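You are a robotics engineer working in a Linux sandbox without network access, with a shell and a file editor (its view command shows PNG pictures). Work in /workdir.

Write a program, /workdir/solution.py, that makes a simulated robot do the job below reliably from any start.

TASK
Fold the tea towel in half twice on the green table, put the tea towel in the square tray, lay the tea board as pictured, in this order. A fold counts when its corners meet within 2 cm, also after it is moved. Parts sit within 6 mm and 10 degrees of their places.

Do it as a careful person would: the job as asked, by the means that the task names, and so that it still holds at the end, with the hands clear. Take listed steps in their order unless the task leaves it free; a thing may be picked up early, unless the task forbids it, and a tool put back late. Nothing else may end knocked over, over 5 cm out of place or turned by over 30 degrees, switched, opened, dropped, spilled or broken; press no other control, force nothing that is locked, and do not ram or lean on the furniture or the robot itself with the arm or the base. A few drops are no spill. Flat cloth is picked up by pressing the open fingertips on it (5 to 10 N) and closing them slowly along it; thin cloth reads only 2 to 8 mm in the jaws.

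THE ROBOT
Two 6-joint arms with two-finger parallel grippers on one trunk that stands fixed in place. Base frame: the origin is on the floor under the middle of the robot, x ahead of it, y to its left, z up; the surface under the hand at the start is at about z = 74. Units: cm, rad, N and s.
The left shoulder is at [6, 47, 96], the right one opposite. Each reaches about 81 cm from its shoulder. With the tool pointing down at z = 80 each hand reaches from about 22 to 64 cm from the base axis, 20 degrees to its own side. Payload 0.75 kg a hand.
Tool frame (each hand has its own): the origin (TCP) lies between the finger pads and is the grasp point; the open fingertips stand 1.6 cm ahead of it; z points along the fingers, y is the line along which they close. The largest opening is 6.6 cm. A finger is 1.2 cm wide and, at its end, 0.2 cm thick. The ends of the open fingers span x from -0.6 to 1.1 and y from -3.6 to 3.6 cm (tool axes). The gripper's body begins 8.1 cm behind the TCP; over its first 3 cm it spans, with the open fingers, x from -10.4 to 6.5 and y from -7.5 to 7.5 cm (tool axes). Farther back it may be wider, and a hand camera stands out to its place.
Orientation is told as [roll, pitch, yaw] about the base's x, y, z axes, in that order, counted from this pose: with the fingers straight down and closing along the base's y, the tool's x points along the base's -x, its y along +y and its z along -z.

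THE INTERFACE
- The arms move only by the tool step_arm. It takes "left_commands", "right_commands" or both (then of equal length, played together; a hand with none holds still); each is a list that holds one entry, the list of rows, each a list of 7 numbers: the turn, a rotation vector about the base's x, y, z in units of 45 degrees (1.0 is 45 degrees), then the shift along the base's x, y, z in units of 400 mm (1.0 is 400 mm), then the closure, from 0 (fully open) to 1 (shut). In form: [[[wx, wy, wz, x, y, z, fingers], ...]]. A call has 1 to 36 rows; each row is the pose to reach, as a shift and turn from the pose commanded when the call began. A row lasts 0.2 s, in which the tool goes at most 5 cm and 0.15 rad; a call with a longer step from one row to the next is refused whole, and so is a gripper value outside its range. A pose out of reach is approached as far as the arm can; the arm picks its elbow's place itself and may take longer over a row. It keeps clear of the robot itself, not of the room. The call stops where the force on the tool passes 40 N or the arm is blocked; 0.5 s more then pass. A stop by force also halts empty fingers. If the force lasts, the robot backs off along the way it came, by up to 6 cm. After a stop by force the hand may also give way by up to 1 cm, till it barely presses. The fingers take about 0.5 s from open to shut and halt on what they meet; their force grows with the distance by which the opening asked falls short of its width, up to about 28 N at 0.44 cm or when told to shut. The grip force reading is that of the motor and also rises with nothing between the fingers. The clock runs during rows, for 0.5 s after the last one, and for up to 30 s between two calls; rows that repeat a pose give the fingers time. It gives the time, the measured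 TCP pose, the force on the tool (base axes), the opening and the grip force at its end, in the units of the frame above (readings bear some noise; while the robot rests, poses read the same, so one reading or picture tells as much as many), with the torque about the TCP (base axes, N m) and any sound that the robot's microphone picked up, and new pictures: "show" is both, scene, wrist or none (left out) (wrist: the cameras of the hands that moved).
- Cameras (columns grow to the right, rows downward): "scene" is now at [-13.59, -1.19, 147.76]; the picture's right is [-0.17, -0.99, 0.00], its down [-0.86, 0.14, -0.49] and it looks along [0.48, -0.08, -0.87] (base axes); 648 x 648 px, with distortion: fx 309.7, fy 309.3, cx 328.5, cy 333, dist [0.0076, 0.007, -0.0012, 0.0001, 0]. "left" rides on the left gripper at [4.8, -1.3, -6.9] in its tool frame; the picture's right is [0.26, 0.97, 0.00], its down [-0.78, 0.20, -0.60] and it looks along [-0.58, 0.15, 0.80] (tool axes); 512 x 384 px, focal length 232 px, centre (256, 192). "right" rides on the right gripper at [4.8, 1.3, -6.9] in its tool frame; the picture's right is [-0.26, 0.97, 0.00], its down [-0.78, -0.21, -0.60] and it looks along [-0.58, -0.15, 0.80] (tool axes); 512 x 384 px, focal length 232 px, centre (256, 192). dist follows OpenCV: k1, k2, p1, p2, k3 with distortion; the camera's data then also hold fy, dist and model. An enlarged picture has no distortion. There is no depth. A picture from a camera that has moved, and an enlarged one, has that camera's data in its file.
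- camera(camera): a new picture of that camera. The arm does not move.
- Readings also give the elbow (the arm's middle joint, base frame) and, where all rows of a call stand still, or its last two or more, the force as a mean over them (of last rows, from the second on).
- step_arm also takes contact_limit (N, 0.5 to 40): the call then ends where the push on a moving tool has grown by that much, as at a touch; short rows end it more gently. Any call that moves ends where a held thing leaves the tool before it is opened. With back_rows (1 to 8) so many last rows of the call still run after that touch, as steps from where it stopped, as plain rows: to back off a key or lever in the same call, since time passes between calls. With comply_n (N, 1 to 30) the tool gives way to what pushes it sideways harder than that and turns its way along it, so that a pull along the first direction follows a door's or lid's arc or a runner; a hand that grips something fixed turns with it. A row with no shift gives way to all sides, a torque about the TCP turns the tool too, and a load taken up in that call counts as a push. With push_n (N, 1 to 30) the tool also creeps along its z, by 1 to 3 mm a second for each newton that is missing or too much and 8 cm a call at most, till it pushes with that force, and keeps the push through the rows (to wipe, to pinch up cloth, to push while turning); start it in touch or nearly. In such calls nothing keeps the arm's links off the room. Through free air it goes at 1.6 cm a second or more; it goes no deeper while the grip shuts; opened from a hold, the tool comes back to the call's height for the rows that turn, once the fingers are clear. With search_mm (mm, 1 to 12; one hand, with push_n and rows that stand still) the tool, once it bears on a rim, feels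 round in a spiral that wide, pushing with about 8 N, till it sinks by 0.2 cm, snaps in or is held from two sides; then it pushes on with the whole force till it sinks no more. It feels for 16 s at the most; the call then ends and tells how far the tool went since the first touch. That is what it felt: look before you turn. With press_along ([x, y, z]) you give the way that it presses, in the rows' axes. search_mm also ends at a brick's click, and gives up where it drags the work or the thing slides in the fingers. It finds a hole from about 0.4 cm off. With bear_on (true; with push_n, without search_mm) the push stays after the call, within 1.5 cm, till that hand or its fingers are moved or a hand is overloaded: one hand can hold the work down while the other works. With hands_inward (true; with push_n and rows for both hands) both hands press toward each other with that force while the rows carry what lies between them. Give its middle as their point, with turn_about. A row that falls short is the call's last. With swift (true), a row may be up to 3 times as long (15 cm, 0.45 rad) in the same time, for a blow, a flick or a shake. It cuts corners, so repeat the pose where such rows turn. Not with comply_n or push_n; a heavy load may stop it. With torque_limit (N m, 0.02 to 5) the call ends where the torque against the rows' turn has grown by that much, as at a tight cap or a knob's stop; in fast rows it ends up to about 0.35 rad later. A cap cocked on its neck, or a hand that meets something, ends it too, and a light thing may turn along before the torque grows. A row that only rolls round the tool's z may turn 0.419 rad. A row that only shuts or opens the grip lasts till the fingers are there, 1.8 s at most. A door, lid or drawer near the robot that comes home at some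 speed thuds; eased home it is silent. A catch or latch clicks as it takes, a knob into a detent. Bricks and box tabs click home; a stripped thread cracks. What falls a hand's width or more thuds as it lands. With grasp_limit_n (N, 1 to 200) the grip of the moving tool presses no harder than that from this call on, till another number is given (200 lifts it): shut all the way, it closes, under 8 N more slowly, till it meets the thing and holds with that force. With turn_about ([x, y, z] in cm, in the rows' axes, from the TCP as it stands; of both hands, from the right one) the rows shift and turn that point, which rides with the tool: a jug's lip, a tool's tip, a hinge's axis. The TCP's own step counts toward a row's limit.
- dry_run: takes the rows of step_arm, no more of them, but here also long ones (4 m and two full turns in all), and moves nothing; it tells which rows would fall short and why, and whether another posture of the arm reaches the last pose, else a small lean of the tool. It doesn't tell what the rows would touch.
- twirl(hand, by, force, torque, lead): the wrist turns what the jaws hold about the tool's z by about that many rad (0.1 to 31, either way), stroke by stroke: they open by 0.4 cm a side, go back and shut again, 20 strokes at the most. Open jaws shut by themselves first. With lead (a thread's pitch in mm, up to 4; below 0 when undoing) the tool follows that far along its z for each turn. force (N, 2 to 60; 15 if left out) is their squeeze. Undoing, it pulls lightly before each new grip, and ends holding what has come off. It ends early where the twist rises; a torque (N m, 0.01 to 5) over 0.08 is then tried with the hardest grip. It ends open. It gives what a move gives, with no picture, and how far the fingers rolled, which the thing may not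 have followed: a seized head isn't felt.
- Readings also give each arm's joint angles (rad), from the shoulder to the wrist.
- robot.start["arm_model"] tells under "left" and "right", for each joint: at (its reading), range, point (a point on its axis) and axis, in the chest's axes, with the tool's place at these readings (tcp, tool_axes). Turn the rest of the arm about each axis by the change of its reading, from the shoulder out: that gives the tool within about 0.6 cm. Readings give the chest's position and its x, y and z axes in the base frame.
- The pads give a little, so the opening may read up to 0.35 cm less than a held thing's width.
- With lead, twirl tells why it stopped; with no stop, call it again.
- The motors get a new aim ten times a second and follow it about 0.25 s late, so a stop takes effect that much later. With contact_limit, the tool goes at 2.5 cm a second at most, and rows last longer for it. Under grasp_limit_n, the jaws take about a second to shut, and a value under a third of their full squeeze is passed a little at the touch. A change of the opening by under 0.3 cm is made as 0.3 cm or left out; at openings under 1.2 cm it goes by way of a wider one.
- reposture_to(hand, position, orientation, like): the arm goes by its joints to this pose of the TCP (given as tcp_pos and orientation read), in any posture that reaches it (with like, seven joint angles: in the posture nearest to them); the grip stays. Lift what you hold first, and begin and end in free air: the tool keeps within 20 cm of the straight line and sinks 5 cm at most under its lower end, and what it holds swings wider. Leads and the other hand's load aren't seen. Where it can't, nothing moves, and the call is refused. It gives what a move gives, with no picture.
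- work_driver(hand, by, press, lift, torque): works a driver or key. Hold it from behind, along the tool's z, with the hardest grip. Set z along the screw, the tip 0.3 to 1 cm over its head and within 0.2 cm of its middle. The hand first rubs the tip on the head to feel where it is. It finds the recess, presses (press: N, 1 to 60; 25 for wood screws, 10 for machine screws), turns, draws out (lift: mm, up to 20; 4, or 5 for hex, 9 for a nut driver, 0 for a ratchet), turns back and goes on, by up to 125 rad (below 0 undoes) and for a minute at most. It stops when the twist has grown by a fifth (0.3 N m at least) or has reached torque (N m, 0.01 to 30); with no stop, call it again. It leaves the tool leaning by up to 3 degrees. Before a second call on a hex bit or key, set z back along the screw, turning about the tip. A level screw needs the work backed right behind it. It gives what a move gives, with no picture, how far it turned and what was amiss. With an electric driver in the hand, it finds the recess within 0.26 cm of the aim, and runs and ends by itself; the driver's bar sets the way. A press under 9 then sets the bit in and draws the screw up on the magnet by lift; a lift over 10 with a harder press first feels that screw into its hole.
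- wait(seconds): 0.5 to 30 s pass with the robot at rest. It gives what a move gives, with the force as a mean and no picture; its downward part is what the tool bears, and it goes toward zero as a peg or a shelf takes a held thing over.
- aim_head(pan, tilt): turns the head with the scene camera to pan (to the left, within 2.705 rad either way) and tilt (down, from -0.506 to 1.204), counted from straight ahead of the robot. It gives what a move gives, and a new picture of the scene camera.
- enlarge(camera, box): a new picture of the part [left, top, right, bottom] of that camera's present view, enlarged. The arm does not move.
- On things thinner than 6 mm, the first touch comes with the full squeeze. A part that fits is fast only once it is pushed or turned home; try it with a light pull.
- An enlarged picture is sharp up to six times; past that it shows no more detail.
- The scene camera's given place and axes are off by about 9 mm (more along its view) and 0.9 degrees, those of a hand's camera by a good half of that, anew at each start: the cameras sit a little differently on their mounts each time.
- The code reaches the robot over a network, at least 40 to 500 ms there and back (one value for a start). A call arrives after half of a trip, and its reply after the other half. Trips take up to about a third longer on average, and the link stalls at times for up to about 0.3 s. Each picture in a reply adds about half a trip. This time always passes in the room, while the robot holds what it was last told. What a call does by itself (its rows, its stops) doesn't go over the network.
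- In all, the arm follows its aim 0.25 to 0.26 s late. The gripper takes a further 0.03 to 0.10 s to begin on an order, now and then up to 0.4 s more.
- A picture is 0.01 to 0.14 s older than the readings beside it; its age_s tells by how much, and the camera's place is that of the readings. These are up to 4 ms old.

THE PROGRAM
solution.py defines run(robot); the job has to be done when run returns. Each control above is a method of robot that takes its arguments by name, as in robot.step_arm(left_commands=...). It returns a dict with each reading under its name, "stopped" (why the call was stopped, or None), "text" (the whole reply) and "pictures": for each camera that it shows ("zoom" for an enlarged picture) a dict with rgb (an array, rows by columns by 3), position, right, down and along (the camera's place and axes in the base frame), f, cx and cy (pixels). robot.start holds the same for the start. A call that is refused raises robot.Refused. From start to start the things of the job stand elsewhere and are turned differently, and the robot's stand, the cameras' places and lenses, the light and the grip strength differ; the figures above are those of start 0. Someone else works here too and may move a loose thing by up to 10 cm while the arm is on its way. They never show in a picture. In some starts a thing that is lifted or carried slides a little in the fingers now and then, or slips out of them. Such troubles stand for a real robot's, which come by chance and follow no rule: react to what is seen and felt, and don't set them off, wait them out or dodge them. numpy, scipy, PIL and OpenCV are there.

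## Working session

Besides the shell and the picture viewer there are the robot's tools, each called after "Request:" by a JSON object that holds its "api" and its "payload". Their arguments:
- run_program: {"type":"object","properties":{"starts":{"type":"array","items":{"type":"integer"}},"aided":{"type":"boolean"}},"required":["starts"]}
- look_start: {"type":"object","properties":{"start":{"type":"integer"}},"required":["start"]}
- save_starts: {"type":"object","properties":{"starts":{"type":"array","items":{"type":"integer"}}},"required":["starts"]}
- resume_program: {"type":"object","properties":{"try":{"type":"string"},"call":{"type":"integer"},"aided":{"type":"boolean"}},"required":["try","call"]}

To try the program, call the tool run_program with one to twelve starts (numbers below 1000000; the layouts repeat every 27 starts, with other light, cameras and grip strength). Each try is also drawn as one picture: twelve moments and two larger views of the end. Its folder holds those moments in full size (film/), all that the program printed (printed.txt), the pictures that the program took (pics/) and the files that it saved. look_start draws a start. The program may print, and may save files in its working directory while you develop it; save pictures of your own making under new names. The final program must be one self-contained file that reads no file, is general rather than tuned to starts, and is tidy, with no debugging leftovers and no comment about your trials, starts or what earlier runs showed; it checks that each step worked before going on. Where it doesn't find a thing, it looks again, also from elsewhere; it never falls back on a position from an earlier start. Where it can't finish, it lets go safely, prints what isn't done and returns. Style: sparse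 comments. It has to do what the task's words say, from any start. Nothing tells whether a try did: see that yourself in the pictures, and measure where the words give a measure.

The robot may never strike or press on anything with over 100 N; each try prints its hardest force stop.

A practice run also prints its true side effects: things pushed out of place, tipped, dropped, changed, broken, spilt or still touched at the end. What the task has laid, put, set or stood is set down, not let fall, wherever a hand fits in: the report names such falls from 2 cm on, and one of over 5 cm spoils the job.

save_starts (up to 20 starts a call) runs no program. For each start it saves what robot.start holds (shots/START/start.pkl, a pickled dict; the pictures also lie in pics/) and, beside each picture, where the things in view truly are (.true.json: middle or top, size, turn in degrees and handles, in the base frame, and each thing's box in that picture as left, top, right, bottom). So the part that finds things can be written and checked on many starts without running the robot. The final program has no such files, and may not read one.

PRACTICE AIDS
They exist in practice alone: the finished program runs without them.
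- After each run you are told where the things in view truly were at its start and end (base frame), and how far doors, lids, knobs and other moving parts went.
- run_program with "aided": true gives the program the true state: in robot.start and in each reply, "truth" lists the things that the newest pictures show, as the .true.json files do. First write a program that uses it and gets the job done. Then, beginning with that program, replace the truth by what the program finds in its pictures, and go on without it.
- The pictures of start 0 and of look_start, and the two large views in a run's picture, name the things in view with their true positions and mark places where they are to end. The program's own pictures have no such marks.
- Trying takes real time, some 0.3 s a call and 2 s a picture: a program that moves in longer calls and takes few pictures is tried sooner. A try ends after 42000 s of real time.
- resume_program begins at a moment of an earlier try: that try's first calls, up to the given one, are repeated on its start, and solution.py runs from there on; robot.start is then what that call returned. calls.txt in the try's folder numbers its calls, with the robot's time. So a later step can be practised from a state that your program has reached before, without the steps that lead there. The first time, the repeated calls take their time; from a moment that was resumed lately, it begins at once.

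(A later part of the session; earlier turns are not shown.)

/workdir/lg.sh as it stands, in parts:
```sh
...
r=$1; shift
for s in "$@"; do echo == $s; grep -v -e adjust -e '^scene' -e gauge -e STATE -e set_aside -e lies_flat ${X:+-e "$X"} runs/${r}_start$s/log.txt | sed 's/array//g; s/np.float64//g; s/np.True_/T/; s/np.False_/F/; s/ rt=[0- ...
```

Request:
{"api": "run_program", "payload": {"starts": [14,17,21,7,3,2,1,5,6,8,10,11], "aided": true}}

```text
start 14: the program ran to its end; ended at 720 s after 428 calls; force stops 0; side effects: none; picture: runs/069_start14/film.png
truly, at the start (base frame, cm): tea towel middle [50.2, -4.2, 75.9], its own corners [[45.4, 4.7, 74.1], [46.4, -7.1, 74.1], [57.8, -11.8, 74.1], [59.2, 6.2, 74.1]], 34% lying open; green table top [58.8, 25.0, 74.0], turned 90.0 degrees; basket top [56.6, 32.5, 74.5], turned -88.0 degrees; bamboo tea board middle [43.8, -33.5, 75.1], turned -90.0 degrees; cup stand middle [32.3, 32.2, 74.6], turned -50.0 degrees; celadon cup middle [33.9, 41.7, 76.0], turned 36.0 degrees; cup stand middle [35.4, 7.7, 74.6], turned -57.0 degrees; celadon cup middle [41.1, 33.1, 76.0], turned -87.0 degrees; cup stand middle [28.7, 20.9, 74.6], turned -93.0 degrees; celadon cup middle [50.2, 12.7, 76.0], turned 129.0 degrees; small clay pot middle [72.6, -35.0, 76.8], turned 148.0 degrees; steel infuser middle [64.6, 11.3, 75.8], turned 162.0 degrees; clay lid middle [51.5, -14.4, 75.5], turned 83.0 degrees; square tray middle [56.6, 32.5, 75.5], turned -88.0 degrees; thumb nut middle [35.8, 48.0, 74.5], turned -90.0 degrees; circuit board middle [43.8, 50.5, 75.0], turned -90.0 degrees
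truly, at the end (base frame, cm): tea towel middle [43.5, -0.1, 74.5], its own corners [[57.7, 6.4, 74.2], [31.3, 4.8, 75.7], [28.8, 5.4, 74.5], [57.1, 6.6, 74.1]], 48% lying open; green table top [58.8, 25.0, 74.0], turned 90.0 degrees; basket top [56.6, 32.5, 74.5], turned -88.0 degrees; bamboo tea board middle [43.8, -33.5, 75.1], turned -90.0 degrees; cup stand middle [32.3, 32.2, 74.6], turned -50.0 degrees; celadon cup middle [33.9, 41.7, 76.0], turned 36.0 degrees; cup stand middle [36.5, 23.7, 74.6], turned -47.0 degrees; celadon cup middle [41.1, 33.1, 76.0], turned -87.0 degrees; cup stand middle [28.7, 20.9, 74.6], turned -93.0 degrees; celadon cup middle [41.5, 40.5, 76.0], turned 129.0 degrees; small clay pot middle [72.6, -35.0, 76.8], turned 148.0 degrees; steel infuser middle [64.6, 11.3, 75.8], turned 162.0 degrees; clay lid middle [63.4, -40.7, 75.5], turned 53.0 degrees; thumb nut middle [30.8, 48.0, 74.5], turned -90.0 degrees; thumb nut middle [35.8, 48.0, 74.5], turned -90.0 degrees; thumb nut middle [30.8, 53.0, 74.5], turned -90.0 degrees
flat after 7 t 286.8 [27.8, 28.0, 28.3, 28.4, 39.3, 40.3]
fold1 right near T-A [0.8 1.8 0. ] far U-B [1.  1.1 0. ] top 1.7
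fold2 failed
flat after 12 t 683.4 [26.6, 26.9, 28.2, 28.6, 38.2, 39.7]
fold1 right near T-A [ 2.5 -0.6  1.2] far U-B [ 0.6 -0.2  0.1] top 2.2

start 17: the program ran to its end; ended at 673 s after 424 calls; force stops 0; side effects: none; picture: runs/069_start17/film.png
truly, at the start (base frame, cm): tea towel middle [52.8, -2.7, 75.9], its own corners [[49.1, 4.6, 74.7], [49.1, -5.5, 74.1], [62.0, -9.1, 74.1], [63.1, 1.0, 74.6]], 31% lying open; green table top [58.8, 25.0, 74.0], turned 90.0 degrees; basket top [59.7, 20.8, 74.5], turned 176.0 degrees; bamboo tea board middle [43.8, -33.5, 75.1], turned -90.0 degrees; cup stand middle [43.0, 33.2, 74.6], turned -96.0 degrees; celadon cup middle [35.0, 27.8, 76.0], turned 96.0 degrees; cup stand middle [29.9, 15.7, 74.6], turned 92.0 degrees; celadon cup middle [29.2, -2.4, 76.0], turned -111.0 degrees; cup stand middle [37.9, 16.0, 74.6], turned 162.0 degrees; celadon cup middle [40.4, 7.9, 76.0], turned 95.0 degrees; small clay pot middle [73.6, -36.6, 76.8], turned 90.0 degrees; steel infuser middle [64.0, -17.2, 75.8], turned -30.0 degrees; clay lid middle [40.0, -6.2, 75.5], turned -8.0 degrees; square tray middle [59.7, 20.8, 75.5], turned 176.0 degrees
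truly, at the end (base frame, cm): tea towel middle [42.9, -2.3, 74.3], its own corners [[28.4, 4.3, 74.1], [57.0, 3.7, 74.3], [57.8, 3.9, 74.4], [30.8, 3.0, 76.8]], 51% lying open; green table top [58.8, 25.0, 74.0], turned 90.0 degrees; basket top [59.7, 20.8, 74.5], turned 176.0 degrees; bamboo tea board middle [43.7, -33.7, 75.1], turned -90.0 degrees; cup stand middle [43.0, 33.2, 74.6], turned -96.0 degrees; celadon cup middle [35.0, 27.8, 76.0], turned 96.0 degrees; cup stand middle [29.9, 15.7, 74.6], turned 92.0 degrees; celadon cup middle [29.1, 23.3, 76.0], turned -71.0 degrees; cup stand middle [37.9, 16.0, 74.6], turned 162.0 degrees; celadon cup middle [35.6, 35.6, 76.0], turned 125.0 degrees; small clay pot middle [73.6, -36.6, 76.8], turned 90.0 degrees; steel infuser middle [64.0, -17.2, 75.8], turned -30.0 degrees; clay lid middle [44.5, 20.8, 75.5], turned -8.0 degrees; thumb nut middle [30.8, 48.0, 74.5], turned -90.0 degrees; thumb nut middle [35.8, 48.0, 74.5], turned -90.0 degrees; thumb nut middle [30.8, 53.0, 74.5], turned -90.0 degrees
flat after 23 t 637.2 [26.6, 26.7, 27.1, 28.6, 36.3, 40.5]
fold1 right near T-A [ 2.4 -1.3  2.7] far U-B [0.8 0.2 0.1] top 2.8

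start 21: the program ran to its end; ended at 654 s after 386 calls; force stops 0; side effects: none; picture: runs/069_start21/film.png
truly, at the start (base frame, cm): tea towel middle [49.3, -3.1, 75.6], its own corners [[38.1, 1.9, 76.2], [45.6, -5.1, 74.1], [58.8, -11.0, 74.1], [56.5, 8.2, 74.1]], 40% lying open; green table top [58.8, 25.0, 74.0], turned 90.0 degrees; basket top [60.7, 35.9, 74.5], turned -96.0 degrees; bamboo tea board middle [42.6, -31.4, 75.1], turned -89.0 degrees; cup stand middle [38.8, 14.8, 74.6], turned 118.0 degrees; celadon cup middle [29.0, 26.9, 76.0], turned -70.0 degrees; cup stand middle [36.3, 39.1, 74.6], turned -18.0 degrees; celadon cup middle [52.4, 16.1, 76.0], turned 98.0 degrees; cup stand middle [42.5, 23.9, 74.6], turned 107.0 degrees; celadon cup middle [35.8, 3.0, 76.0], turned 75.0 degrees; small clay pot middle [70.4, -36.2, 76.8], turned -6.0 degrees; steel infuser middle [49.1, -15.0, 75.8], turned 46.0 degrees; clay lid middle [66.9, -12.7, 75.5], turned -85.0 degrees; square tray middle [60.7, 35.9, 75.5], turned -96.0 degrees; thumb nut middle [35.8, 48.0, 74.5], turned -90.0 degrees; thumb nut middle [30.8, 48.0, 74.5], turned -90.0 degrees
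truly, at the end (base frame, cm): tea towel middle [63.0, 37.5, 75.4], its own corners [[57.6, 35.2, 74.6], [54.5, 34.7, 74.6], [54.7, 31.8, 74.6], [55.9, 31.5, 74.6]], 26% lying open; green table top [58.8, 25.0, 74.0], turned 90.0 degrees; basket top [60.7, 35.9, 74.5], turned -96.0 degrees; bamboo tea board middle [42.6, -31.4, 75.1], turned -89.0 degrees; cup stand middle [37.0, 29.4, 74.6], turned 128.0 degrees; celadon cup middle [29.0, 26.9, 76.0], turned -70.0 degrees; cup stand middle [36.3, 39.1, 74.6], turned -18.0 degrees; celadon cup middle [42.5, 34.7, 76.0], turned 108.0 degrees; cup stand middle [44.3, 41.8, 74.6], turned 107.0 degrees; celadon cup middle [30.4, 34.4, 76.0], turned 84.0 degrees; small clay pot middle [70.4, -36.2, 76.8], turned -6.0 degrees; steel infuser middle [62.0, -40.8, 75.8], turned 16.0 degrees; clay lid middle [66.9, -12.7, 75.5], turned -85.0 degrees; thumb nut middle [30.8, 48.0, 74.5], turned -90.0 degrees; thumb nut middle [35.8, 48.0, 74.5], turned -90.0 degrees; thumb nut middle [30.8, 53.0, 74.5], turned -90.0 degrees
flat after 5 t 231.1 [27.8, 28.0, 28.1, 28.2, 39.3, 40.0]
fold1 right near T-A [1.1 2.8 0. ] far U-B [1.6 2.2 0. ] top 3.2
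flat after 6 t 471.2 [27.9, 27.9, 27.9, 28.2, 39.4, 39.6]
fold1 right near T-A [0.4 0.9 0.2] far U-B [0.  0.4 0.3] top 1.6
fold2 [2.2, 0.4] 3.6 T(-0.9,-1.3,z0.2) A(2.4,-0.5,z0.1) B(-0.6,0.8,z0.1) U(-0.8,1.1,z0.1) top 3.7
tray 4.5 T(-1.0,-1.5,z0.6) A(1.7,-0.5,z0.6) B(1.7,0.8,z0.6) U(-2.4,1.3,z0.6) top 4.5

start 7: the program ran to its end; ended at 664 s after 399 calls; force stops 0; side effects: none; picture: runs/069_start7/film.png
truly, at the start (base frame, cm): tea towel middle [46.6, -6.8, 75.8], its own corners [[40.7, 0.4, 74.1], [41.5, -9.3, 74.1], [55.8, -15.5, 74.1], [55.4, 3.5, 74.1]], 34% lying open; green table top [53.8, 20.0, 74.0], turned 90.0 degrees; basket top [52.6, 26.5, 74.5], turned -90.0 degrees; bamboo tea board middle [37.1, -31.2, 75.1], turned -3.0 degrees; cup stand middle [27.8, 21.9, 74.6], turned 163.0 degrees; celadon cup middle [32.1, 34.9, 76.0], turned -74.0 degrees; cup stand middle [33.3, -6.7, 74.6], turned -144.0 degrees; celadon cup middle [54.4, 7.4, 76.0], turned 84.0 degrees; cup stand middle [25.6, 3.5, 74.6], turned 75.0 degrees; celadon cup middle [36.4, 8.7, 76.0], turned 90.0 degrees; small clay pot middle [74.1, -36.3, 76.8], turned -171.0 degrees; steel infuser middle [59.9, -40.0, 75.8], turned -9.0 degrees; clay lid middle [63.9, -26.7, 75.5], turned 17.0 degrees; square tray middle [52.6, 26.5, 75.5], turned -90.0 degrees; thumb nut middle [30.8, 43.0, 74.5], turned -90.0 degrees
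truly, at the end (base frame, cm): tea towel middle [44.1, -1.8, 74.3], its own corners [[53.7, -12.5, 74.1], [54.0, 8.5, 74.1], [31.4, 13.5, 74.1], [29.4, -14.2, 74.1]], 92% lying open; green table top [53.8, 20.0, 74.0], turned 90.0 degrees; basket top [53.2, 26.5, 74.5], turned -87.0 degrees; bamboo tea board middle [37.1, -31.2, 75.1], turned -3.0 degrees; cup stand middle [27.8, 21.9, 74.6], turned 163.0 degrees; celadon cup middle [32.1, 34.9, 76.0], turned -74.0 degrees; cup stand middle [52.9, -23.7, 74.6], turned -174.0 degrees; celadon cup middle [27.6, 28.9, 76.0], turned 25.0 degrees; cup stand middle [52.8, -32.0, 74.6], turned -35.0 degrees; celadon cup middle [36.7, 23.2, 76.0], turned 100.0 degrees; small clay pot middle [74.1, -36.3, 76.8], turned -171.0 degrees; steel infuser middle [59.9, -40.0, 75.8], turned -9.0 degrees; clay lid middle [63.9, -26.7, 75.5], turned 17.0 degrees; thumb nut middle [30.8, 43.0, 74.5], turned -90.0 degrees; thumb nut middle [30.8, 48.0, 74.5], turned -90.0 degrees; thumb nut middle [25.8, 43.0, 74.5], turned -90.0 degrees
flat after 6 t 276.0 [27.6, 28.0, 28.0, 28.3, 38.6, 40.5]
fold1 right near T-A [1.1 1.  0.1] far U-B [0.8 0.5 0. ] top 1.6
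fold2 [2.2, -0.4] 5.5 T(-1.0,-2.5,z0.1) A(1.3,-1.4,z0.1) B(0.3,2.8,z0.1) U(-0.6,1.2,z0.1) top 3.6
enough

start 3: the program ran to its end; ended at 642 s after 394 calls; force stops 0; side effects: none; picture: runs/069_start3/film.png
truly, at the start (base frame, cm): tea towel middle [49.8, 0.8, 75.6], its own corners [[45.0, 6.6, 74.3], [45.0, -2.9, 74.1], [57.5, -6.3, 74.1], [60.0, 10.5, 74.1]], 34% lying open; green table top [58.8, 25.0, 74.0], turned 90.0 degrees; basket top [67.7, 32.2, 74.5], turned -72.0 degrees; bamboo tea board middle [43.8, -33.5, 75.1], turned -90.0 degrees; cup stand middle [40.7, 36.2, 74.6], turned -63.0 degrees; celadon cup middle [40.3, 26.6, 76.0], turned -166.0 degrees; cup stand middle [36.9, 13.0, 74.6], turned 34.0 degrees; celadon cup middle [53.2, 11.0, 76.0], turned 4.0 degrees; cup stand middle [38.0, -13.0, 74.6], turned 94.0 degrees; celadon cup middle [30.2, 22.6, 76.0], turned -152.0 degrees; small clay pot middle [72.4, -39.3, 76.8], turned 57.0 degrees; steel infuser middle [47.2, -12.2, 75.8], turned 70.0 degrees; clay lid middle [65.3, -21.0, 75.5], turned -42.0 degrees
truly, at the end (base frame, cm): tea towel middle [43.6, -0.6, 74.2], its own corners [[57.5, -15.2, 74.1], [58.2, 12.7, 74.1], [30.6, 14.2, 74.1], [30.9, -12.6, 74.1]], 96% lying open; green table top [58.8, 25.0, 74.0], turned 90.0 degrees; basket top [67.7, 32.2, 74.5], turned -72.0 degrees; bamboo tea board middle [43.8, -33.5, 75.1], turned -90.0 degrees; cup stand middle [40.7, 36.2, 74.6], turned -63.0 degrees; celadon cup middle [40.3, 26.6, 76.0], turned -166.0 degrees; cup stand middle [33.4, 30.4, 74.6], turned 34.0 degrees; celadon cup middle [47.6, 30.3, 76.0], turned 44.0 degrees; cup stand middle [63.6, -40.0, 74.6], turned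 53.0 degrees; celadon cup middle [30.2, 22.6, 76.0], turned -152.0 degrees; small clay pot middle [72.4, -39.3, 76.8], turned 57.0 degrees; steel infuser middle [51.0, 23.3, 75.8], turned 40.0 degrees; clay lid middle [65.3, -21.0, 75.5], turned -42.0 degrees; thumb nut middle [30.8, 48.0, 74.5], turned -90.0 degrees; thumb nut middle [35.8, 48.0, 74.5], turned -90.0 degrees; thumb nut middle [30.8, 53.0, 74.5], turned -90.0 degrees
flat after 6 t 272.1 [27.5, 27.6, 28.0, 28.6, 39.0, 40.0]
fold1 right near T-A [0.7 0.9 0.3] far U-B [0.8 0.3 0. ] top 1.4
fold2 [2.2, -0.4] 2.4 T(0.6,-0.4,z0.7) A(1.1,0.2,z0.5) B(-1.1,1.1,z0.1) U(-0.7,-0.9,z0.3) top 3.7
tray 2.3 T(-0.4,-0.3,z1.6) A(0.9,0.6,z1.6) B(0.3,0.4,z0.6) U(-0.8,-0.7,z0.8) top 3.5
enough

start 2: the program ran to its end; ended at 592 s after 315 calls; force stops 0; side effects: none; picture: runs/069_start2/film.png
truly, at the start (base frame, cm): tea towel middle [52.6, -2.4, 76.0], its own corners [[41.3, 5.8, 74.8], [54.7, -3.3, 74.1], [62.6, -10.3, 74.2], [54.3, 6.4, 74.1]], 33% lying open; green table top [58.8, 25.0, 74.0], turned 90.0 degrees; basket top [55.7, 33.0, 74.5], turned -81.0 degrees; bamboo tea board middle [45.1, -33.5, 75.1], turned -91.0 degrees; cup stand middle [30.5, 36.7, 74.6], turned -94.0 degrees; celadon cup middle [47.8, 10.4, 76.0], turned -24.0 degrees; cup stand middle [36.9, -8.2, 74.6], turned -47.0 degrees; celadon cup middle [65.6, 14.3, 76.0], turned 52.0 degrees; cup stand middle [36.0, 23.2, 74.6], turned -150.0 degrees; celadon cup middle [33.5, 14.0, 76.0], turned 173.0 degrees; small clay pot middle [68.7, -35.1, 76.8], turned -85.0 degrees; steel infuser middle [52.9, -14.3, 75.8], turned 27.0 degrees; clay lid middle [64.7, -16.0, 75.5], turned -56.0 degrees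; square tray middle [55.7, 33.0, 75.5], turned -81.0 degrees
truly, at the end (base frame, cm): tea towel middle [38.7, -0.4, 74.6], its own corners [[30.6, 11.9, 74.1], [29.2, -4.2, 74.1], [51.6, -4.3, 74.3], [49.5, 13.5, 74.2]], 59% lying open; green table top [58.8, 25.0, 74.0], turned 90.0 degrees; basket top [55.7, 33.0, 74.5], turned -81.0 degrees; bamboo tea board middle [45.1, -33.5, 75.1], turned -91.0 degrees; cup stand middle [30.5, 36.7, 74.6], turned -94.0 degrees; celadon cup middle [39.1, 38.5, 76.0], turned 6.0 degrees; cup stand middle [40.5, 30.5, 74.6], turned 28.0 degrees; celadon cup middle [65.6, 14.3, 76.0], turned 52.0 degrees; cup stand middle [36.0, 23.2, 74.6], turned -150.0 degrees; celadon cup middle [29.2, 27.8, 76.0], turned -177.0 degrees; small clay pot middle [68.7, -35.1, 76.8], turned -85.0 degrees; steel infuser middle [52.6, -19.5, 75.8], turned 27.0 degrees; clay lid middle [64.7, -16.0, 75.5], turned -56.0 degrees; thumb nut middle [30.8, 48.0, 74.5], turned -90.0 degrees; thumb nut middle [35.8, 48.0, 74.5], turned -90.0 degrees; thumb nut middle [30.8, 53.0, 74.5], turned -90.0 degrees
trouble the towel could not be spread

start 1: the program ran to its end; ended at 704 s after 391 calls; force stops 0; side effects: none; picture: runs/069_start1/film.png
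truly, at the start (base frame, cm): tea towel middle [51.6, -11.9, 75.8], its own corners [[45.7, -4.6, 74.1], [46.5, -14.3, 74.1], [60.8, -20.5, 74.1], [60.4, -1.5, 74.1]], 34% lying open; green table top [58.8, 15.0, 74.0], turned 90.0 degrees; basket top [55.4, 16.0, 74.5], turned 91.0 degrees; bamboo tea board middle [43.8, -43.5, 75.1], turned -89.0 degrees; cup stand middle [31.6, 31.9, 74.6], turned -108.0 degrees; celadon cup middle [54.0, 34.1, 76.0], turned 166.0 degrees; cup stand middle [34.5, 16.5, 74.6], turned -161.0 degrees; celadon cup middle [30.3, -11.2, 76.0], turned 68.0 degrees; cup stand middle [35.4, -24.0, 74.6], turned -119.0 degrees; celadon cup middle [39.1, 0.4, 76.0], turned 145.0 degrees; small clay pot middle [71.3, -43.5, 76.8], turned 16.0 degrees; steel infuser middle [46.1, -27.1, 75.8], turned 53.0 degrees; clay lid middle [66.7, -15.8, 75.5], turned -70.0 degrees; square tray middle [55.4, 16.0, 75.5], turned 91.0 degrees; tea set leaflet middle [82.7, -15.5, 87.3], turned -90.0 degrees; thumb nut middle [35.8, 38.0, 74.5], turned -90.0 degrees
truly, at the end (base frame, cm): tea towel middle [57.1, 18.4, 75.3], its own corners [[52.2, 10.8, 75.1], [51.9, 10.9, 74.7], [52.9, 11.4, 75.3], [51.9, 11.2, 74.9]], 25% lying open; green table top [58.8, 15.0, 74.0], turned 90.0 degrees; basket top [55.4, 16.0, 74.5], turned 91.0 degrees; bamboo tea board middle [43.8, -43.5, 75.1], turned -89.0 degrees; cup stand middle [31.6, 31.9, 74.6], turned -108.0 degrees; celadon cup middle [54.0, 34.1, 76.0], turned 166.0 degrees; cup stand middle [34.5, 16.5, 74.6], turned -161.0 degrees; celadon cup middle [29.3, 22.2, 76.0], turned 137.0 degrees; cup stand middle [63.7, -39.2, 74.6], turned 170.0 degrees; celadon cup middle [39.0, 23.2, 76.0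], turned 155.0 degrees; small clay pot middle [71.3, -43.5, 76.8], turned 16.0 degrees; steel infuser middle [63.5, -50.2, 75.8], turned 33.0 degrees; clay lid middle [66.7, -15.8, 75.5], turned -70.0 degrees; thumb nut middle [30.8, 43.0, 74.5], turned -90.0 degrees; thumb nut middle [35.8, 43.0, 74.5], turned -90.0 degrees; cell clamp middle [32.8, 49.2, 74.4], turned -90.0 degrees
flat after 4 t 246.5 [27.9, 28.1, 28.3, 28.4, 39.0, 40.6]
fold1 right near T-A [0.7 3.2 0. ] far U-B [0.8 0.1 0. ] top 1.6
flat after 9 t 575.7 [27.8, 28.1, 28.2, 28.5, 39.5, 40.0]
fold1 right near T-A [-1.4 -0.5  0. ] far U-B [-1.4  0.9  0. ] top 1.8
fold2 [2.2, 0.4] 2.2 T(1.1,-0.4,z0.1) A(-0.2,-0.4,z0.2) B(-0.4,1.2,z0.4) U(-0.4,-0.5,z0.1) top 3.6
tray 1.3 T(0.3,-0.0,z1.1) A(-0.1,-0.3,z0.9) B(-0.3,0.7,z1.3) U(0.2,-0.3,z0.7) top 4.2

start 5: the program ran to its end; ended at 639 s after 364 calls; force stops 0; side effects: none; picture: runs/069_start5/film.png
truly, at the start (base frame, cm): tea towel middle [51.6, -11.9, 75.8], its own corners [[45.7, -4.6, 74.1], [46.5, -14.3, 74.1], [60.8, -20.5, 74.1], [60.4, -1.5, 74.1]], 34% lying open; green table top [58.8, 15.0, 74.0], turned 90.0 degrees; basket top [59.4, 11.7, 74.5], turned -6.0 degrees; bamboo tea board middle [42.8, -43.1, 75.1], turned -92.0 degrees; cup stand middle [35.9, 31.9, 74.6], turned 167.0 degrees; celadon cup middle [51.8, 33.2, 76.0], turned 112.0 degrees; cup stand middle [39.7, 22.2, 74.6], turned -88.0 degrees; celadon cup middle [39.3, -3.4, 76.0], turned 90.0 degrees; cup stand middle [37.5, -14.5, 74.6], turned 176.0 degrees; celadon cup middle [40.8, 11.3, 76.0], turned -113.0 degrees; small clay pot middle [72.7, -46.0, 76.8], turned 111.0 degrees; steel infuser middle [65.5, -32.0, 75.8], turned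 -68.0 degrees; clay lid middle [46.0, -21.0, 75.5], turned 93.0 degrees; square tray middle [59.4, 11.7, 75.5], turned -6.0 degrees
truly, at the end (base frame, cm): tea towel middle [45.9, -16.9, 74.3], its own corners [[58.1, -1.5, 74.1], [59.5, -29.3, 75.4], [32.8, -31.7, 74.6], [36.4, -4.1, 74.1]], 89% lying open; green table top [58.8, 15.0, 74.0], turned 90.0 degrees; basket top [59.4, 11.7, 74.5], turned -6.0 degrees; bamboo tea board middle [42.8, -43.2, 75.1], turned -92.0 degrees; cup stand middle [35.9, 31.9, 74.6], turned 167.0 degrees; celadon cup middle [51.8, 33.2, 76.0], turned 112.0 degrees; cup stand middle [39.7, 22.2, 74.6], turned -88.0 degrees; celadon cup middle [34.3, 15.9, 76.0], turned 101.0 degrees; cup stand middle [62.8, -45.2, 74.6], turned 126.0 degrees; celadon cup middle [44.5, 16.0, 76.0], turned -103.0 degrees; small clay pot middle [72.7, -46.0, 76.8], turned 111.0 degrees; steel infuser middle [65.5, -32.0, 75.8], turned -68.0 degrees; clay lid middle [62.2, -38.1, 75.5], turned 43.0 degrees; thumb nut middle [30.8, 43.0, 74.5], turned -90.0 degrees; thumb nut middle [35.8, 43.0, 74.5], turned -90.0 degrees; cell clamp middle [32.8, 49.2, 74.4], turned -90.0 degrees
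flat after 5 t 274.9 [27.6, 28.4, 28.5, 28.8, 39.6, 40.5]
fold1 right near T-A [0.1 0.  0.2] far U-B [-0.1  1.4  0. ] top 2.4
fold2 [2.2, -0.4] 12.6 T(0.7,-5.1,z0.2) A(4.2,3.4,z0.1) B(-5.3,6.0,z0.4) U(0.3,-4.5,z0.1) top 4.1
enough

start 6: the program ran to its end; ended at 681 s after 340 calls; force stops 0; side effects: none; picture: runs/069_start6/film.png
truly, at the start (base frame, cm): tea towel middle [45.2, -12.8, 75.8], its own corners [[35.8, -4.5, 76.0], [41.4, -15.8, 74.1], [54.9, -19.4, 74.1], [53.1, -1.9, 74.1]], 37% lying open; green table top [53.8, 15.0, 74.0], turned 90.0 degrees; basket top [56.4, 24.0, 74.5], turned -82.0 degrees; bamboo tea board middle [40.0, -44.4, 75.1], turned -90.0 degrees; cup stand middle [26.3, 18.5, 74.6], turned -102.0 degrees; celadon cup middle [35.5, 18.6, 76.0], turned -64.0 degrees; cup stand middle [45.0, -0.9, 74.6], turned 178.0 degrees; celadon cup middle [58.9, 5.4, 76.0], turned 145.0 degrees; cup stand middle [27.3, 4.9, 74.6], turned -51.0 degrees; celadon cup middle [22.9, 32.1, 76.0], turned -158.0 degrees; small clay pot middle [74.2, -46.7, 76.8], turned 153.0 degrees; steel infuser middle [44.5, -23.5, 75.8], turned 132.0 degrees; clay lid middle [30.4, -27.3, 75.5], turned 62.0 degrees; tea set leaflet middle [76.0, -16.5, 87.3], turned -87.0 degrees; square tray middle [56.4, 24.0, 75.5], turned -82.0 degrees; thumb nut middle [30.8, 38.0, 74.5], turned -90.0 degrees
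truly, at the end (base frame, cm): tea towel middle [41.7, -0.5, 74.5], its own corners [[26.7, 6.4, 74.8], [30.5, 4.6, 74.1], [56.9, 3.8, 74.4], [54.8, 5.1, 74.1]], 50% lying open; green table top [53.8, 15.0, 74.0], turned 90.0 degrees; basket top [56.4, 24.0, 74.5], turned -82.0 degrees; bamboo tea board middle [40.0, -44.4, 75.1], turned -90.0 degrees; cup stand middle [26.3, 18.5, 74.6], turned -102.0 degrees; celadon cup middle [35.5, 18.6, 76.0], turned -64.0 degrees; cup stand middle [40.3, 24.9, 74.6], turned -112.0 degrees; celadon cup middle [39.6, 33.0, 76.0], turned -145.0 degrees; cup stand middle [30.7, 25.2, 74.6], turned -32.0 degrees; celadon cup middle [22.9, 32.1, 76.0], turned -158.0 degrees; small clay pot middle [74.2, -46.7, 76.8], turned 153.0 degrees; steel infuser middle [44.5, -23.5, 75.8], turned 132.0 degrees; clay lid middle [30.4, -27.3, 75.5], turned 62.0 degrees; thumb nut middle [30.8, 43.0, 74.5], turned -90.0 degrees; thumb nut middle [25.8, 43.0, 74.5], turned -90.0 degrees; cell clamp middle [27.8, 49.2, 74.4], turned -90.0 degrees
flat after 4 t 248.7 [27.9, 28.1, 28.3, 28.6, 39.9, 40.0]
fold1 right near T-A [0.6 3.5 0. ] far U-B [0.8 2.  0. ] top 1.4
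flat after 8 t 636.8 [27.3, 27.5, 27.7, 27.8, 38.0, 40.0]
fold1 right near T-A [-3.8  1.8  0.7] far U-B [-2.1  1.3 -0.3] top 2.2

start 8: the program ran to its end; ended at 638 s after 371 calls; force stops 0; side effects: none; picture: runs/069_start8/film.png
truly, at the start (base frame, cm): tea towel middle [51.6, -11.9, 75.8], its own corners [[45.7, -4.6, 74.1], [46.5, -14.3, 74.1], [60.8, -20.5, 74.1], [60.4, -1.5, 74.1]], 34% lying open; green table top [58.8, 15.0, 74.0], turned 90.0 degrees; basket top [58.8, 22.0, 74.5], turned -87.0 degrees; bamboo tea board middle [41.2, -34.1, 75.1], turned 87.0 degrees; cup stand middle [33.0, 30.1, 74.6], turned -60.0 degrees; celadon cup middle [35.9, -12.5, 76.0], turned -170.0 degrees; cup stand middle [32.4, 7.4, 74.6], turned 8.0 degrees; celadon cup middle [51.9, 5.1, 76.0], turned 177.0 degrees; cup stand middle [41.4, 11.4, 74.6], turned 140.0 degrees; celadon cup middle [36.9, -3.7, 76.0], turned -172.0 degrees; small clay pot middle [65.7, -46.5, 76.8], turned 85.0 degrees; steel infuser middle [66.0, -24.3, 75.8], turned -85.0 degrees; clay lid middle [65.2, -31.8, 75.5], turned -98.0 degrees; square tray middle [58.8, 22.0, 75.5], turned -87.0 degrees; thumb nut middle [35.8, 38.0, 74.5], turned -90.0 degrees; thumb nut middle [30.8, 38.0, 74.5], turned -90.0 degrees
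truly, at the end (base frame, cm): tea towel middle [43.8, -2.5, 74.6], its own corners [[57.7, 3.6, 74.1], [57.7, 4.1, 74.2], [29.3, 4.2, 74.1], [30.6, -0.3, 74.3]], 48% lying open; green table top [58.8, 15.0, 74.0], turned 90.0 degrees; basket top [58.8, 22.0, 74.5], turned -87.0 degrees; bamboo tea board middle [41.2, -34.1, 75.1], turned 87.0 degrees; cup stand middle [33.0, 30.1, 74.6], turned -60.0 degrees; celadon cup middle [35.8, 16.6, 76.0], turned 160.0 degrees; cup stand middle [29.2, 21.2, 74.6], turned 18.0 degrees; celadon cup middle [50.1, -49.8, 76.0], turned -173.0 degrees; cup stand middle [41.2, 27.3, 74.6], turned 160.0 degrees; celadon cup middle [43.1, 19.3, 76.0], turned -151.0 degrees; small clay pot middle [65.7, -46.5, 76.8], turned 85.0 degrees; steel infuser middle [66.0, -24.3, 75.8], turned -85.0 degrees; clay lid middle [65.2, -31.8, 75.5], turned -98.0 degrees; thumb nut middle [30.8, 43.0, 74.5], turned -90.0 degrees; thumb nut middle [35.8, 43.0, 74.5], turned -90.0 degrees; cell clamp middle [32.8, 49.2, 74.4], turned -90.0 degrees
flat after 5 t 290.2 [27.9, 28.1, 28.1, 28.3, 39.3, 40.2]
fold1 right near T-A [1.  1.2 0.1] far U-B [1.  0.2 0. ] top 1.7
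fold2 [2.2, 0.4] 6.2 T(0.7,-1.0,z0.6) A(2.7,-0.2,z0.1) B(-0.2,0.1,z0.1) U(-3.3,1.3,z0.1) top 3.0
flat after 7 t 601.8 [27.9, 27.9, 27.9, 27.9, 39.4, 39.5]
fold1 right near T-A [-1.3  4.5 -0.2] far U-B [0.  0.5 0.1] top 2.4

start 10: the program ran to its end; ended at 648 s after 309 calls; force stops 0; side effects: none; picture: runs/069_start10/film.png
truly, at the start (base frame, cm): tea towel middle [51.6, -11.9, 75.8], its own corners [[45.7, -4.6, 74.1], [46.5, -14.3, 74.1], [60.8, -20.5, 74.1], [60.4, -1.5, 74.1]], 34% lying open; green table top [58.8, 15.0, 74.0], turned 90.0 degrees; basket top [58.6, 22.9, 74.5], turned -99.0 degrees; bamboo tea board middle [39.7, -35.9, 75.1], turned -1.0 degrees; cup stand middle [28.9, 29.6, 74.6], turned 87.0 degrees; celadon cup middle [37.3, 22.4, 76.0], turned -54.0 degrees; cup stand middle [38.2, 3.4, 74.6], turned 19.0 degrees; celadon cup middle [50.7, 0.6, 76.0], turned 53.0 degrees; cup stand middle [31.6, 12.9, 74.6], turned 42.0 degrees; celadon cup middle [30.2, -11.5, 76.0], turned 6.0 degrees; small clay pot middle [60.8, -44.8, 76.8], turned -56.0 degrees; steel infuser middle [68.2, -18.2, 75.8], turned -86.0 degrees; clay lid middle [57.8, -28.8, 75.5], turned -35.0 degrees; square tray middle [58.6, 22.9, 75.5], turned -99.0 degrees; thumb nut middle [35.8, 38.0, 74.5], turned -90.0 degrees; thumb nut middle [30.8, 38.0, 74.5], turned -90.0 degrees
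truly, at the end (base frame, cm): tea towel middle [34.5, -2.4, 74.8], its own corners [[26.9, 2.9, 74.1], [31.5, 3.7, 74.1], [26.8, 4.1, 74.1], [26.6, 2.9, 74.3]], 26% lying open; green table top [58.8, 15.0, 74.0], turned 90.0 degrees; basket top [58.6, 23.0, 74.5], turned -99.0 degrees; bamboo tea board middle [39.7, -35.9, 75.1], turned -1.0 degrees; cup stand middle [28.9, 29.6, 74.6], turned 87.0 degrees; celadon cup middle [37.3, 22.4, 76.0], turned -54.0 degrees; cup stand middle [43.7, 27.6, 74.6], turned 58.0 degrees; celadon cup middle [36.8, 31.6, 76.0], turned 133.0 degrees; cup stand middle [29.7, 19.6, 74.6], turned 55.0 degrees; celadon cup middle [54.2, -50.5, 76.0], turned -51.0 degrees; small clay pot middle [60.8, -44.8, 76.8], turned -56.0 degrees; steel infuser middle [68.2, -18.2, 75.8], turned -86.0 degrees; clay lid middle [57.8, -28.8, 75.5], turned -35.0 degrees; thumb nut middle [30.8, 43.0, 74.5], turned -90.0 degrees; cell clamp middle [32.8, 49.2, 74.4], turned -90.0 degrees; thumb nut middle [35.8, 43.0, 74.5], turned -90.0 degrees
flat after 12 t 539.2 [27.9, 27.9, 28.0, 28.6, 39.7, 39.8]
fold1 right near T-A [-0.1  1.6 -0.2] far U-B [-0.7  0.6  0.7] top 2.4
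fold2 [2.2, 0.4] 5.0 T(1.2,-0.7,z0.1) A(1.4,0.5,z0.3) B(1.1,0.5,z0.1) U(-3.5,-0.3,z0.1) top 2.9

start 11: the program ran to its end; ended at 652 s after 379 calls; force stops 0; side effects: none; picture: runs/069_start11/film.png
truly, at the start (base frame, cm): tea towel middle [50.4, -11.1, 75.9], its own corners [[45.6, -2.1, 74.5], [49.8, -14.4, 74.1], [59.8, -16.9, 74.2], [54.0, -1.6, 74.1]], 33% lying open; green table top [58.8, 15.0, 74.0], turned 90.0 degrees; basket top [58.0, 20.2, 74.5], turned -2.0 degrees; bamboo tea board middle [41.8, -40.8, 75.1], turned -90.0 degrees; cup stand middle [29.6, 29.5, 74.6], turned -11.0 degrees; celadon cup middle [38.0, 29.3, 76.0], turned -83.0 degrees; cup stand middle [36.1, 15.8, 74.6], turned -62.0 degrees; celadon cup middle [36.3, 7.1, 76.0], turned -165.0 degrees; cup stand middle [36.0, -17.4, 74.6], turned 123.0 degrees; celadon cup middle [37.7, -2.4, 76.0], turned -136.0 degrees; small clay pot middle [63.0, -47.9, 76.8], turned 83.0 degrees; steel infuser middle [53.8, -24.8, 75.8], turned -105.0 degrees; clay lid middle [45.1, -25.2, 75.5], turned 70.0 degrees; square tray middle [58.0, 20.2, 75.5], turned -2.0 degrees; thumb nut middle [35.8, 38.0, 74.5], turned -90.0 degrees; thumb nut middle [30.8, 38.0, 74.5], turned -90.0 degrees
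truly, at the end (base frame, cm): tea towel middle [41.5, -6.1, 74.2], its own corners [[27.5, -20.2, 74.4], [55.3, -20.5, 74.4], [55.8, 7.9, 74.1], [33.0, 3.1, 74.5]], 95% lying open; green table top [58.8, 15.0, 74.0], turned 90.0 degrees; basket top [57.8, 21.6, 74.5], turned -4.0 degrees; bamboo tea board middle [41.8, -40.8, 75.1], turned -90.0 degrees; cup stand middle [29.6, 29.5, 74.6], turned -11.0 degrees; celadon cup middle [38.0, 29.3, 76.0], turned -83.0 degrees; cup stand middle [36.1, 15.8, 74.6], turned -62.0 degrees; celadon cup middle [29.2, 19.8, 76.0], turned -165.0 degrees; cup stand middle [61.7, -30.1, 74.6], turned 133.0 degrees; celadon cup middle [42.5, 21.0, 76.0], turned -115.0 degrees; small clay pot middle [63.0, -47.9, 76.8], turned 83.0 degrees; steel infuser middle [68.7, -39.4, 75.8], turned -126.0 degrees; clay lid middle [61.1, -37.5, 75.5], turned 29.0 degrees; thumb nut middle [30.8, 43.0, 74.5], turned -90.0 degrees; thumb nut middle [35.8, 43.0, 74.5], turned -90.0 degrees; cell clamp middle [32.8, 49.2, 74.4], turned -90.0 degrees
enough
```

```bash
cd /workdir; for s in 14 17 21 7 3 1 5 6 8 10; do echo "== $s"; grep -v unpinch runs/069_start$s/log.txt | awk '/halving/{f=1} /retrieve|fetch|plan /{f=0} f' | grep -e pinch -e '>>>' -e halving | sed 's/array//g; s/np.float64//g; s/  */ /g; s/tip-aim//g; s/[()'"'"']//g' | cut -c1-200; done
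```

```text
== 14
 halving right 2.425466640830642 [left, [31. , -6.1, 75. ], [ 0.43, 0.1 , -0.9 ], right, [54.8, -6.1, 75. ], [ 0.14, 0.31, -0.94]]
#193 t=302.7 pinch True [left, [42.73, 13.3 ], -90, 0, , [-0.44, 0.27, 0.06], 0.56, right, [ 42.54, -10.9 ], -90, 0, , [0.11, 0.08, 0.2 ], 0.23]
>>> fold1 right near T-A [0.8 1.8 0. ] far U-B [1. 1.1 0. ] top 1.7
#211 t=340.0 pinch True [right, [43.89, -4.9 ], 89, 32, , [-0.2 , -0.2 , 0.46], 0.2]
#229 t=375.2 pinch False [left, [43.45, 4.6 ], -91, 41, , [-0.39, 0.48, 1.99], 6.1]
>>> fold2 failed
 halving right 2.3118328350450463 [left, [30.95, -6.1 , 75. ], [ 0.43, 0.1 , -0.9 ], right, [54.85, -6.1 , 75. ], [ 0.14, 0.31, -0.94]]
#415 t=695.0 pinch True [left, [42.63, 11.5 ], -90, 0, , [-0.05, -0.11, 0.06], 0.23, right, [ 43.14, -12.8 ], -90, 0, , [-0.32, -0.29, 0.18], 0.23]
>>> fold1 right near T-A [ 2.5 -0.6 1.2] far U-B [ 0.6 -0.2 0.1] top 2.2
== 17
 halving right 2.850397499760353 [left, [30.94, -7.7 , 75. ], [ 0.46, 0.03, -0.89], right, [54.86, -7.7 , 75. ], [ 0.11, 0.28, -0.95]]
#411 t=649.1 pinch True [left, [47.17, 9.37], -99, 0, , [ 0.11, -0.13, 0.15], 0.23, right, [ 43.28, -14.63], -99, -12, , [ 0.28, -0.05, 0.37], 0.23]
>>> fold1 right near T-A [ 2.4 -1.3 2.7] far U-B [0.8 0.2 0.1] top 2.8
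== 21
 halving right 2.45040696493076 [left, [31.79, -9.3 , 75. ], [ 0.49, -0.04, -0.87], right, [55.61, -9.3 , 75. ], [ 0.1 , 0.27, -0.96]]
#154 t=243.2 pinch True [left, [45.63, 9.32], -94, 0, , [-0.43, 0.25, 0.05], 0.21, right, [ 43.59, -14.8 ], -94, 0, , [-0.32, -0.17, 0.24], 0.22]
>>> fold1 right near T-A [1.1 2.8 0. ] far U-B [1.6 2.2 0. ] top 3.2
 halving right 2.403883204693046 [left, [31.61, -9.3 , 75. ], [ 0.49, -0.04, -0.87], right, [55.79, -9.3 , 75. ], [ 0.11, 0.28, -0.95]]
#276 t=481.9 pinch True [left, [44.21, 9.94], -86, 0, , [-0.21, -0.08, 0.04], 0.22, right, [ 46.15, -14.57], -86, 0, , [-0.44, 0.01, 0.22], 0.22]
>>> fold1 right near T-A [0.4 0.9 0.2] far U-B [0. 0.4 0.3] top 1.6
#293 t=516.7 pinch True [right, [43.69, -8.3 ], 88, 32, , [0.07, 0.27, 0.5 ], 0.18]
#300 t=530.0 pinch True [left, [43.82, 1.2 ], -92, 41, , [ 0.06, -0.15, 0.34], 0.28]
>>> fold2 [2.2, 0.4] 3.6 T-0.9,-1.3,z0.2 A2.4,-0.5,z0.1 B-0.6,0.8,z0.1 U-0.8,1.1,z0.1 top 3.7
#372 t=629.6 pinch True [left, [40.69, 8.69], -91, 12, , [-0.42, 0.42, 0.57], 0.78]
>>> tray 4.5 T-1.0,-1.5,z0.6 A1.7,-0.5,z0.6 B1.7,0.8,z0.6 U-2.4,1.3,z0.6 top 4.5
== 7
 halving right 3.7297565801120296 [left, [29.37, -8.1 , 75. ], [ 0.25, -0.05, -0.97], right, [53.23, -8.1 , 75. ], [ 0.05, 0.24, -0.97]]
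#187 t=290.9 pinch True [left, [43.6 , 12.96], -87, 0, , [-0.46, 0.17, 0.1 ], 0.56, right, [ 44.65, -11.28], -87, 0, , [-0.4 , -0.27, 0.29], 0.49]
>>> fold1 right near T-A [1.1 1. 0.1] far U-B [0.8 0.5 0. ] top 1.6
#204 t=328.7 pinch True [right, [41.86, -6.73], 90, 32, , [0.03, 0.2 , 0.59], 0.69]
#211 t=341.5 pinch True [left, [41.53, 2.8 ], -90, 41, , [0.06, 0.04, 0.55], 0.4]
>>> fold2 [2.2, -0.4] 5.5 T-1.0,-2.5,z0.1 A1.3,-1.4,z0.1 B0.3,2.8,z0.1 U-0.6,1.2,z0.1 top 3.6
== 3
 halving right 2.327885535626554 [left, [31.72, -6.1 , 75. ], [ 0.44, 0.09, -0.9 ], right, [55.68, -6.1 , 75. ], [ 0.16, 0.33, -0.93]]
#187 t=284.0 pinch True [left, [45.55, 12.8 ], -91, 0, , [-0.34, 0.2 , 0.07], 0.22, right, [ 44.83, -11.56], -91, 0, , [-0.3 , -0.35, 0.19], 0.22]
>>> fold1 right near T-A [0.7 0.9 0.3] far U-B [0.8 0.3 0. ] top 1.4
#205 t=319.7 pinch True [right, [43.52, -4.87], 86, 32, , [0.1 , 0.14, 0.51], 0.23]
#212 t=336.7 pinch True [left, [43.94, 4.7 ], -94, 41, , [ 0.22, -0.03, 0.45], 0.74]
>>> fold2 [2.2, -0.4] 2.4 T0.6,-0.4,z0.7 A1.1,0.2,z0.5 B-1.1,1.1,z0.1 U-0.7,-0.9,z0.3 top 3.7
#229 t=366.4 pinch True [left, [42.56, -0.91], -78, 30, , [0.03, 0.1 , 0.33], 0.31]
>>> tray 2.3 T-0.4,-0.3,z1.6 A0.9,0.6,z1.6 B0.3,0.4,z0.6 U-0.8,-0.7,z0.8 top 3.5
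#254 t=404.8 pinch True [left, [69.51, 34.85], -11, 30, , [0.22, 0.14, 0.94], 0.2]
== 1
 halving right 6.054750786478607 [left, [ 31.6, -12.5, 75. ], [ 0.53, -0.17, -0.83], right, [ 55.8, -12.5, 75. ], [ 0.05, 0.23, -0.97]]
#159 t=259.2 pinch True [left, [45.25, 1.59], -87, 22, , [-0.02, -0.14, 0.25], 0.22, right, [ 46.56, -22.98], -87, 0, , [ 0.2 , -0.05, 0.22], 0.22]
>>> fold1 right near T-A [0.7 3.2 0. ] far U-B [0.8 0.1 0. ] top 1.6
 halving right 5.959468773909498 [left, [ 31.6, -12.5, 75. ], [ 0.53, -0.17, -0.83], right, [ 55.8, -12.5, 75. ], [ 0.05, 0.23, -0.97]]
#336 t=587.4 pinch True [left, [42.14, -0.14], -82, 12, , [ 0.07, -0.13, 0.21], 0.22, right, [ 45.71, -24.47], -82, 0, , [ 0.07, -0.11, 0.2 ], 0.22]
>>> fold1 right near T-A [-1.4 -0.5 0. ] far U-B [-1.4 0.9 0. ] top 1.8
#353 t=628.4 pinch True [right, [ 44.35, -11.29], 90, 44, , [ 0.19, -0.14, 0.53], 0.61]
#360 t=645.9 pinch True [left, [43.23, -2.11], -90, 30, , [-0.18, 0.19, 0.37], 0.76]
>>> fold2 [2.2, 0.4] 2.2 T1.1,-0.4,z0.1 A-0.2,-0.4,z0.2 B-0.4,1.2,z0.4 U-0.4,-0.5,z0.1 top 3.6
#377 t=677.6 pinch True [left, [45.73, -7.29], -92, 42, , [ 0.26, -0.12, 0.5 ], 0.83]
>>> tray 1.3 T0.3,-0.0,z1.1 A-0.1,-0.3,z0.9 B-0.3,0.7,z1.3 U0.2,-0.3,z0.7 top 4.2
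== 5
 halving right 5.992867521582387 [left, [ 30.86, -19.3 , 75. ], [ 0.4 , -0.51, -0.77], right, [ 54.94, -19.3 , 75. ], [ 0. , 0.2 , -0.98]]
#179 t=287.0 pinch True [left, [43.22, -2.85], -86, 22, , [ 0.1 , -0.24, 0.23], 0.21, right, [ 45.06, -27.27], -86, 0, , [-0.57, -0.06, 0.25], 0.24]
>>> fold1 right near T-A [0.1 0. 0.2] far U-B [-0.1 1.4 0. ] top 2.4
#196 t=323.5 pinch True [right, [ 43.82, -18.5 ], 91, 32, , [0.13, 0.14, 0.51], 0.24]
#203 t=341.1 pinch True [left, [43.46, -9.2 ], -89, 41, , [ 0.33, -0.01, 0.45], 0.69]
>>> fold2 [2.2, -0.4] 12.6 T0.7,-5.1,z0.2 A4.2,3.4,z0.1 B-5.3,6.0,z0.4 U0.3,-4.5,z0.1 top 4.1
== 6
 halving right 5.410239540118735 [left, [29.59, -4.1 , 75. ], [ 0.39, 0.19, -0.9 ], right, [53.81, -4.1 , 75. ], [ 0.15, 0.33, -0.93]]
#148 t=262.3 pinch True [left, [45.41, 7.82], -88, 0, , [-0.47, 0.3 , 0.18], 0.21, right, [ 46.3 , -16.79], -88, 0, , [-0.46, -0.06, 0.24], 0.21]
>>> fold1 right near T-A [0.6 3.5 0. ] far U-B [0.8 2. 0. ] top 1.4
 halving right 4.2677691868469365 [left, [30.19, -6.1 , 75. ], [ 0.43, 0.11, -0.9 ], right, [53.21, -6.1 , 75. ], [ 0.1 , 0.28, -0.95]]
#328 t=654.0 pinch True [left, [42.22, 8.52], -88, 0, , [-0.22, 0.19, 0.17], 0.21, right, [ 43.31, -14.89], -88, 0, , [ 0.14, -0.22, 0.27], 0.21]
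>>> fold1 right near T-A [-3.8 1.8 0.7] far U-B [-2.1 1.3 -0.3] top 2.2
== 8
 halving right 2.7519564487104233 [left, [ 31.84, -10.5 , 75. ], [ 0.51, -0.09, -0.86], right, [ 55.56, -10.5 , 75. ], [ 0.08, 0.26, -0.96]]
#192 t=306.7 pinch True [left, [45.4 , 5.82], -88, 12, , [0.29, 0.03, 0.16], 0.23, right, [ 46.03, -18.29], -88, 0, , [-0.41, -0.19, 0.19], 0.23]
>>> fold1 right near T-A [1. 1.2 0.1] far U-B [1. 0.2 0. ] top 1.7
#209 t=341.8 pinch True [right, [44.5 , -9.91], 92, 32, , [0.15, 0.02, 0.44], 0.26]
#216 t=359.1 pinch True [left, [43.86, -0.3 ], -88, 41, , [0.03, 0.02, 0.36], 0.69]
>>> fold2 [2.2, 0.4] 6.2 T0.7,-1.0,z0.6 A2.7,-0.2,z0.1 B-0.2,0.1,z0.1 U-3.3,1.3,z0.1 top 3.0
 halving right 2.6726129765806887 [left, [32.1, -8.5, 75. ], [ 0.48, -0.01, -0.88], right, [55.3, -8.5, 75. ], [ 0.11, 0.28, -0.95]]
#359 t=614.0 pinch True [left, [43.83, 6.49], -91, 0, , [-0.15, 0.21, 0.11], 0.23, right, [ 43.49, -17.11], -91, 0, , [-0.32, -0.2 , 0.21], 0.23]
>>> fold1 right near T-A [-1.3 4.5 -0.2] far U-B [0. 0.5 0.1] top 2.4
== 10
 halving right 2.8955550235993153 [left, [28.98, -6.1 , 75. ], [ 0.36, 0.09, -0.93], right, [52.82, -6.1 , 75. ], [ 0. , 0.56, -0.83]]
#273 t=557.2 pinch True [left, [44.3 , 9.39], -97, 0, , [0.18, 0.1 , 0.07], 0.23, right, [ 41.23, -14.66], -97, -12, , [-0.31, -0.2 , 0.37], 0.23]
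>>> fold1 right near T-A [-0.1 1.6 -0.2] far U-B [-0.7 0.6 0.7] top 2.4
#290 t=607.9 pinch True [right, [41.8 , -4.91], 93, 32, , [-0.48, -0.14, 0.46], 0.56]
#297 t=623.8 pinch True [left, [40.97, 4.71], -87, 41, , [ 0.34, -0.04, 0.39], 0.3]
>>> fold2 [2.2, 0.4] 5.0 T1.2,-0.7,z0.1 A1.4,0.5,z0.3 B1.1,0.5,z0.1 U-3.5,-0.3,z0.1 top 2.9
```

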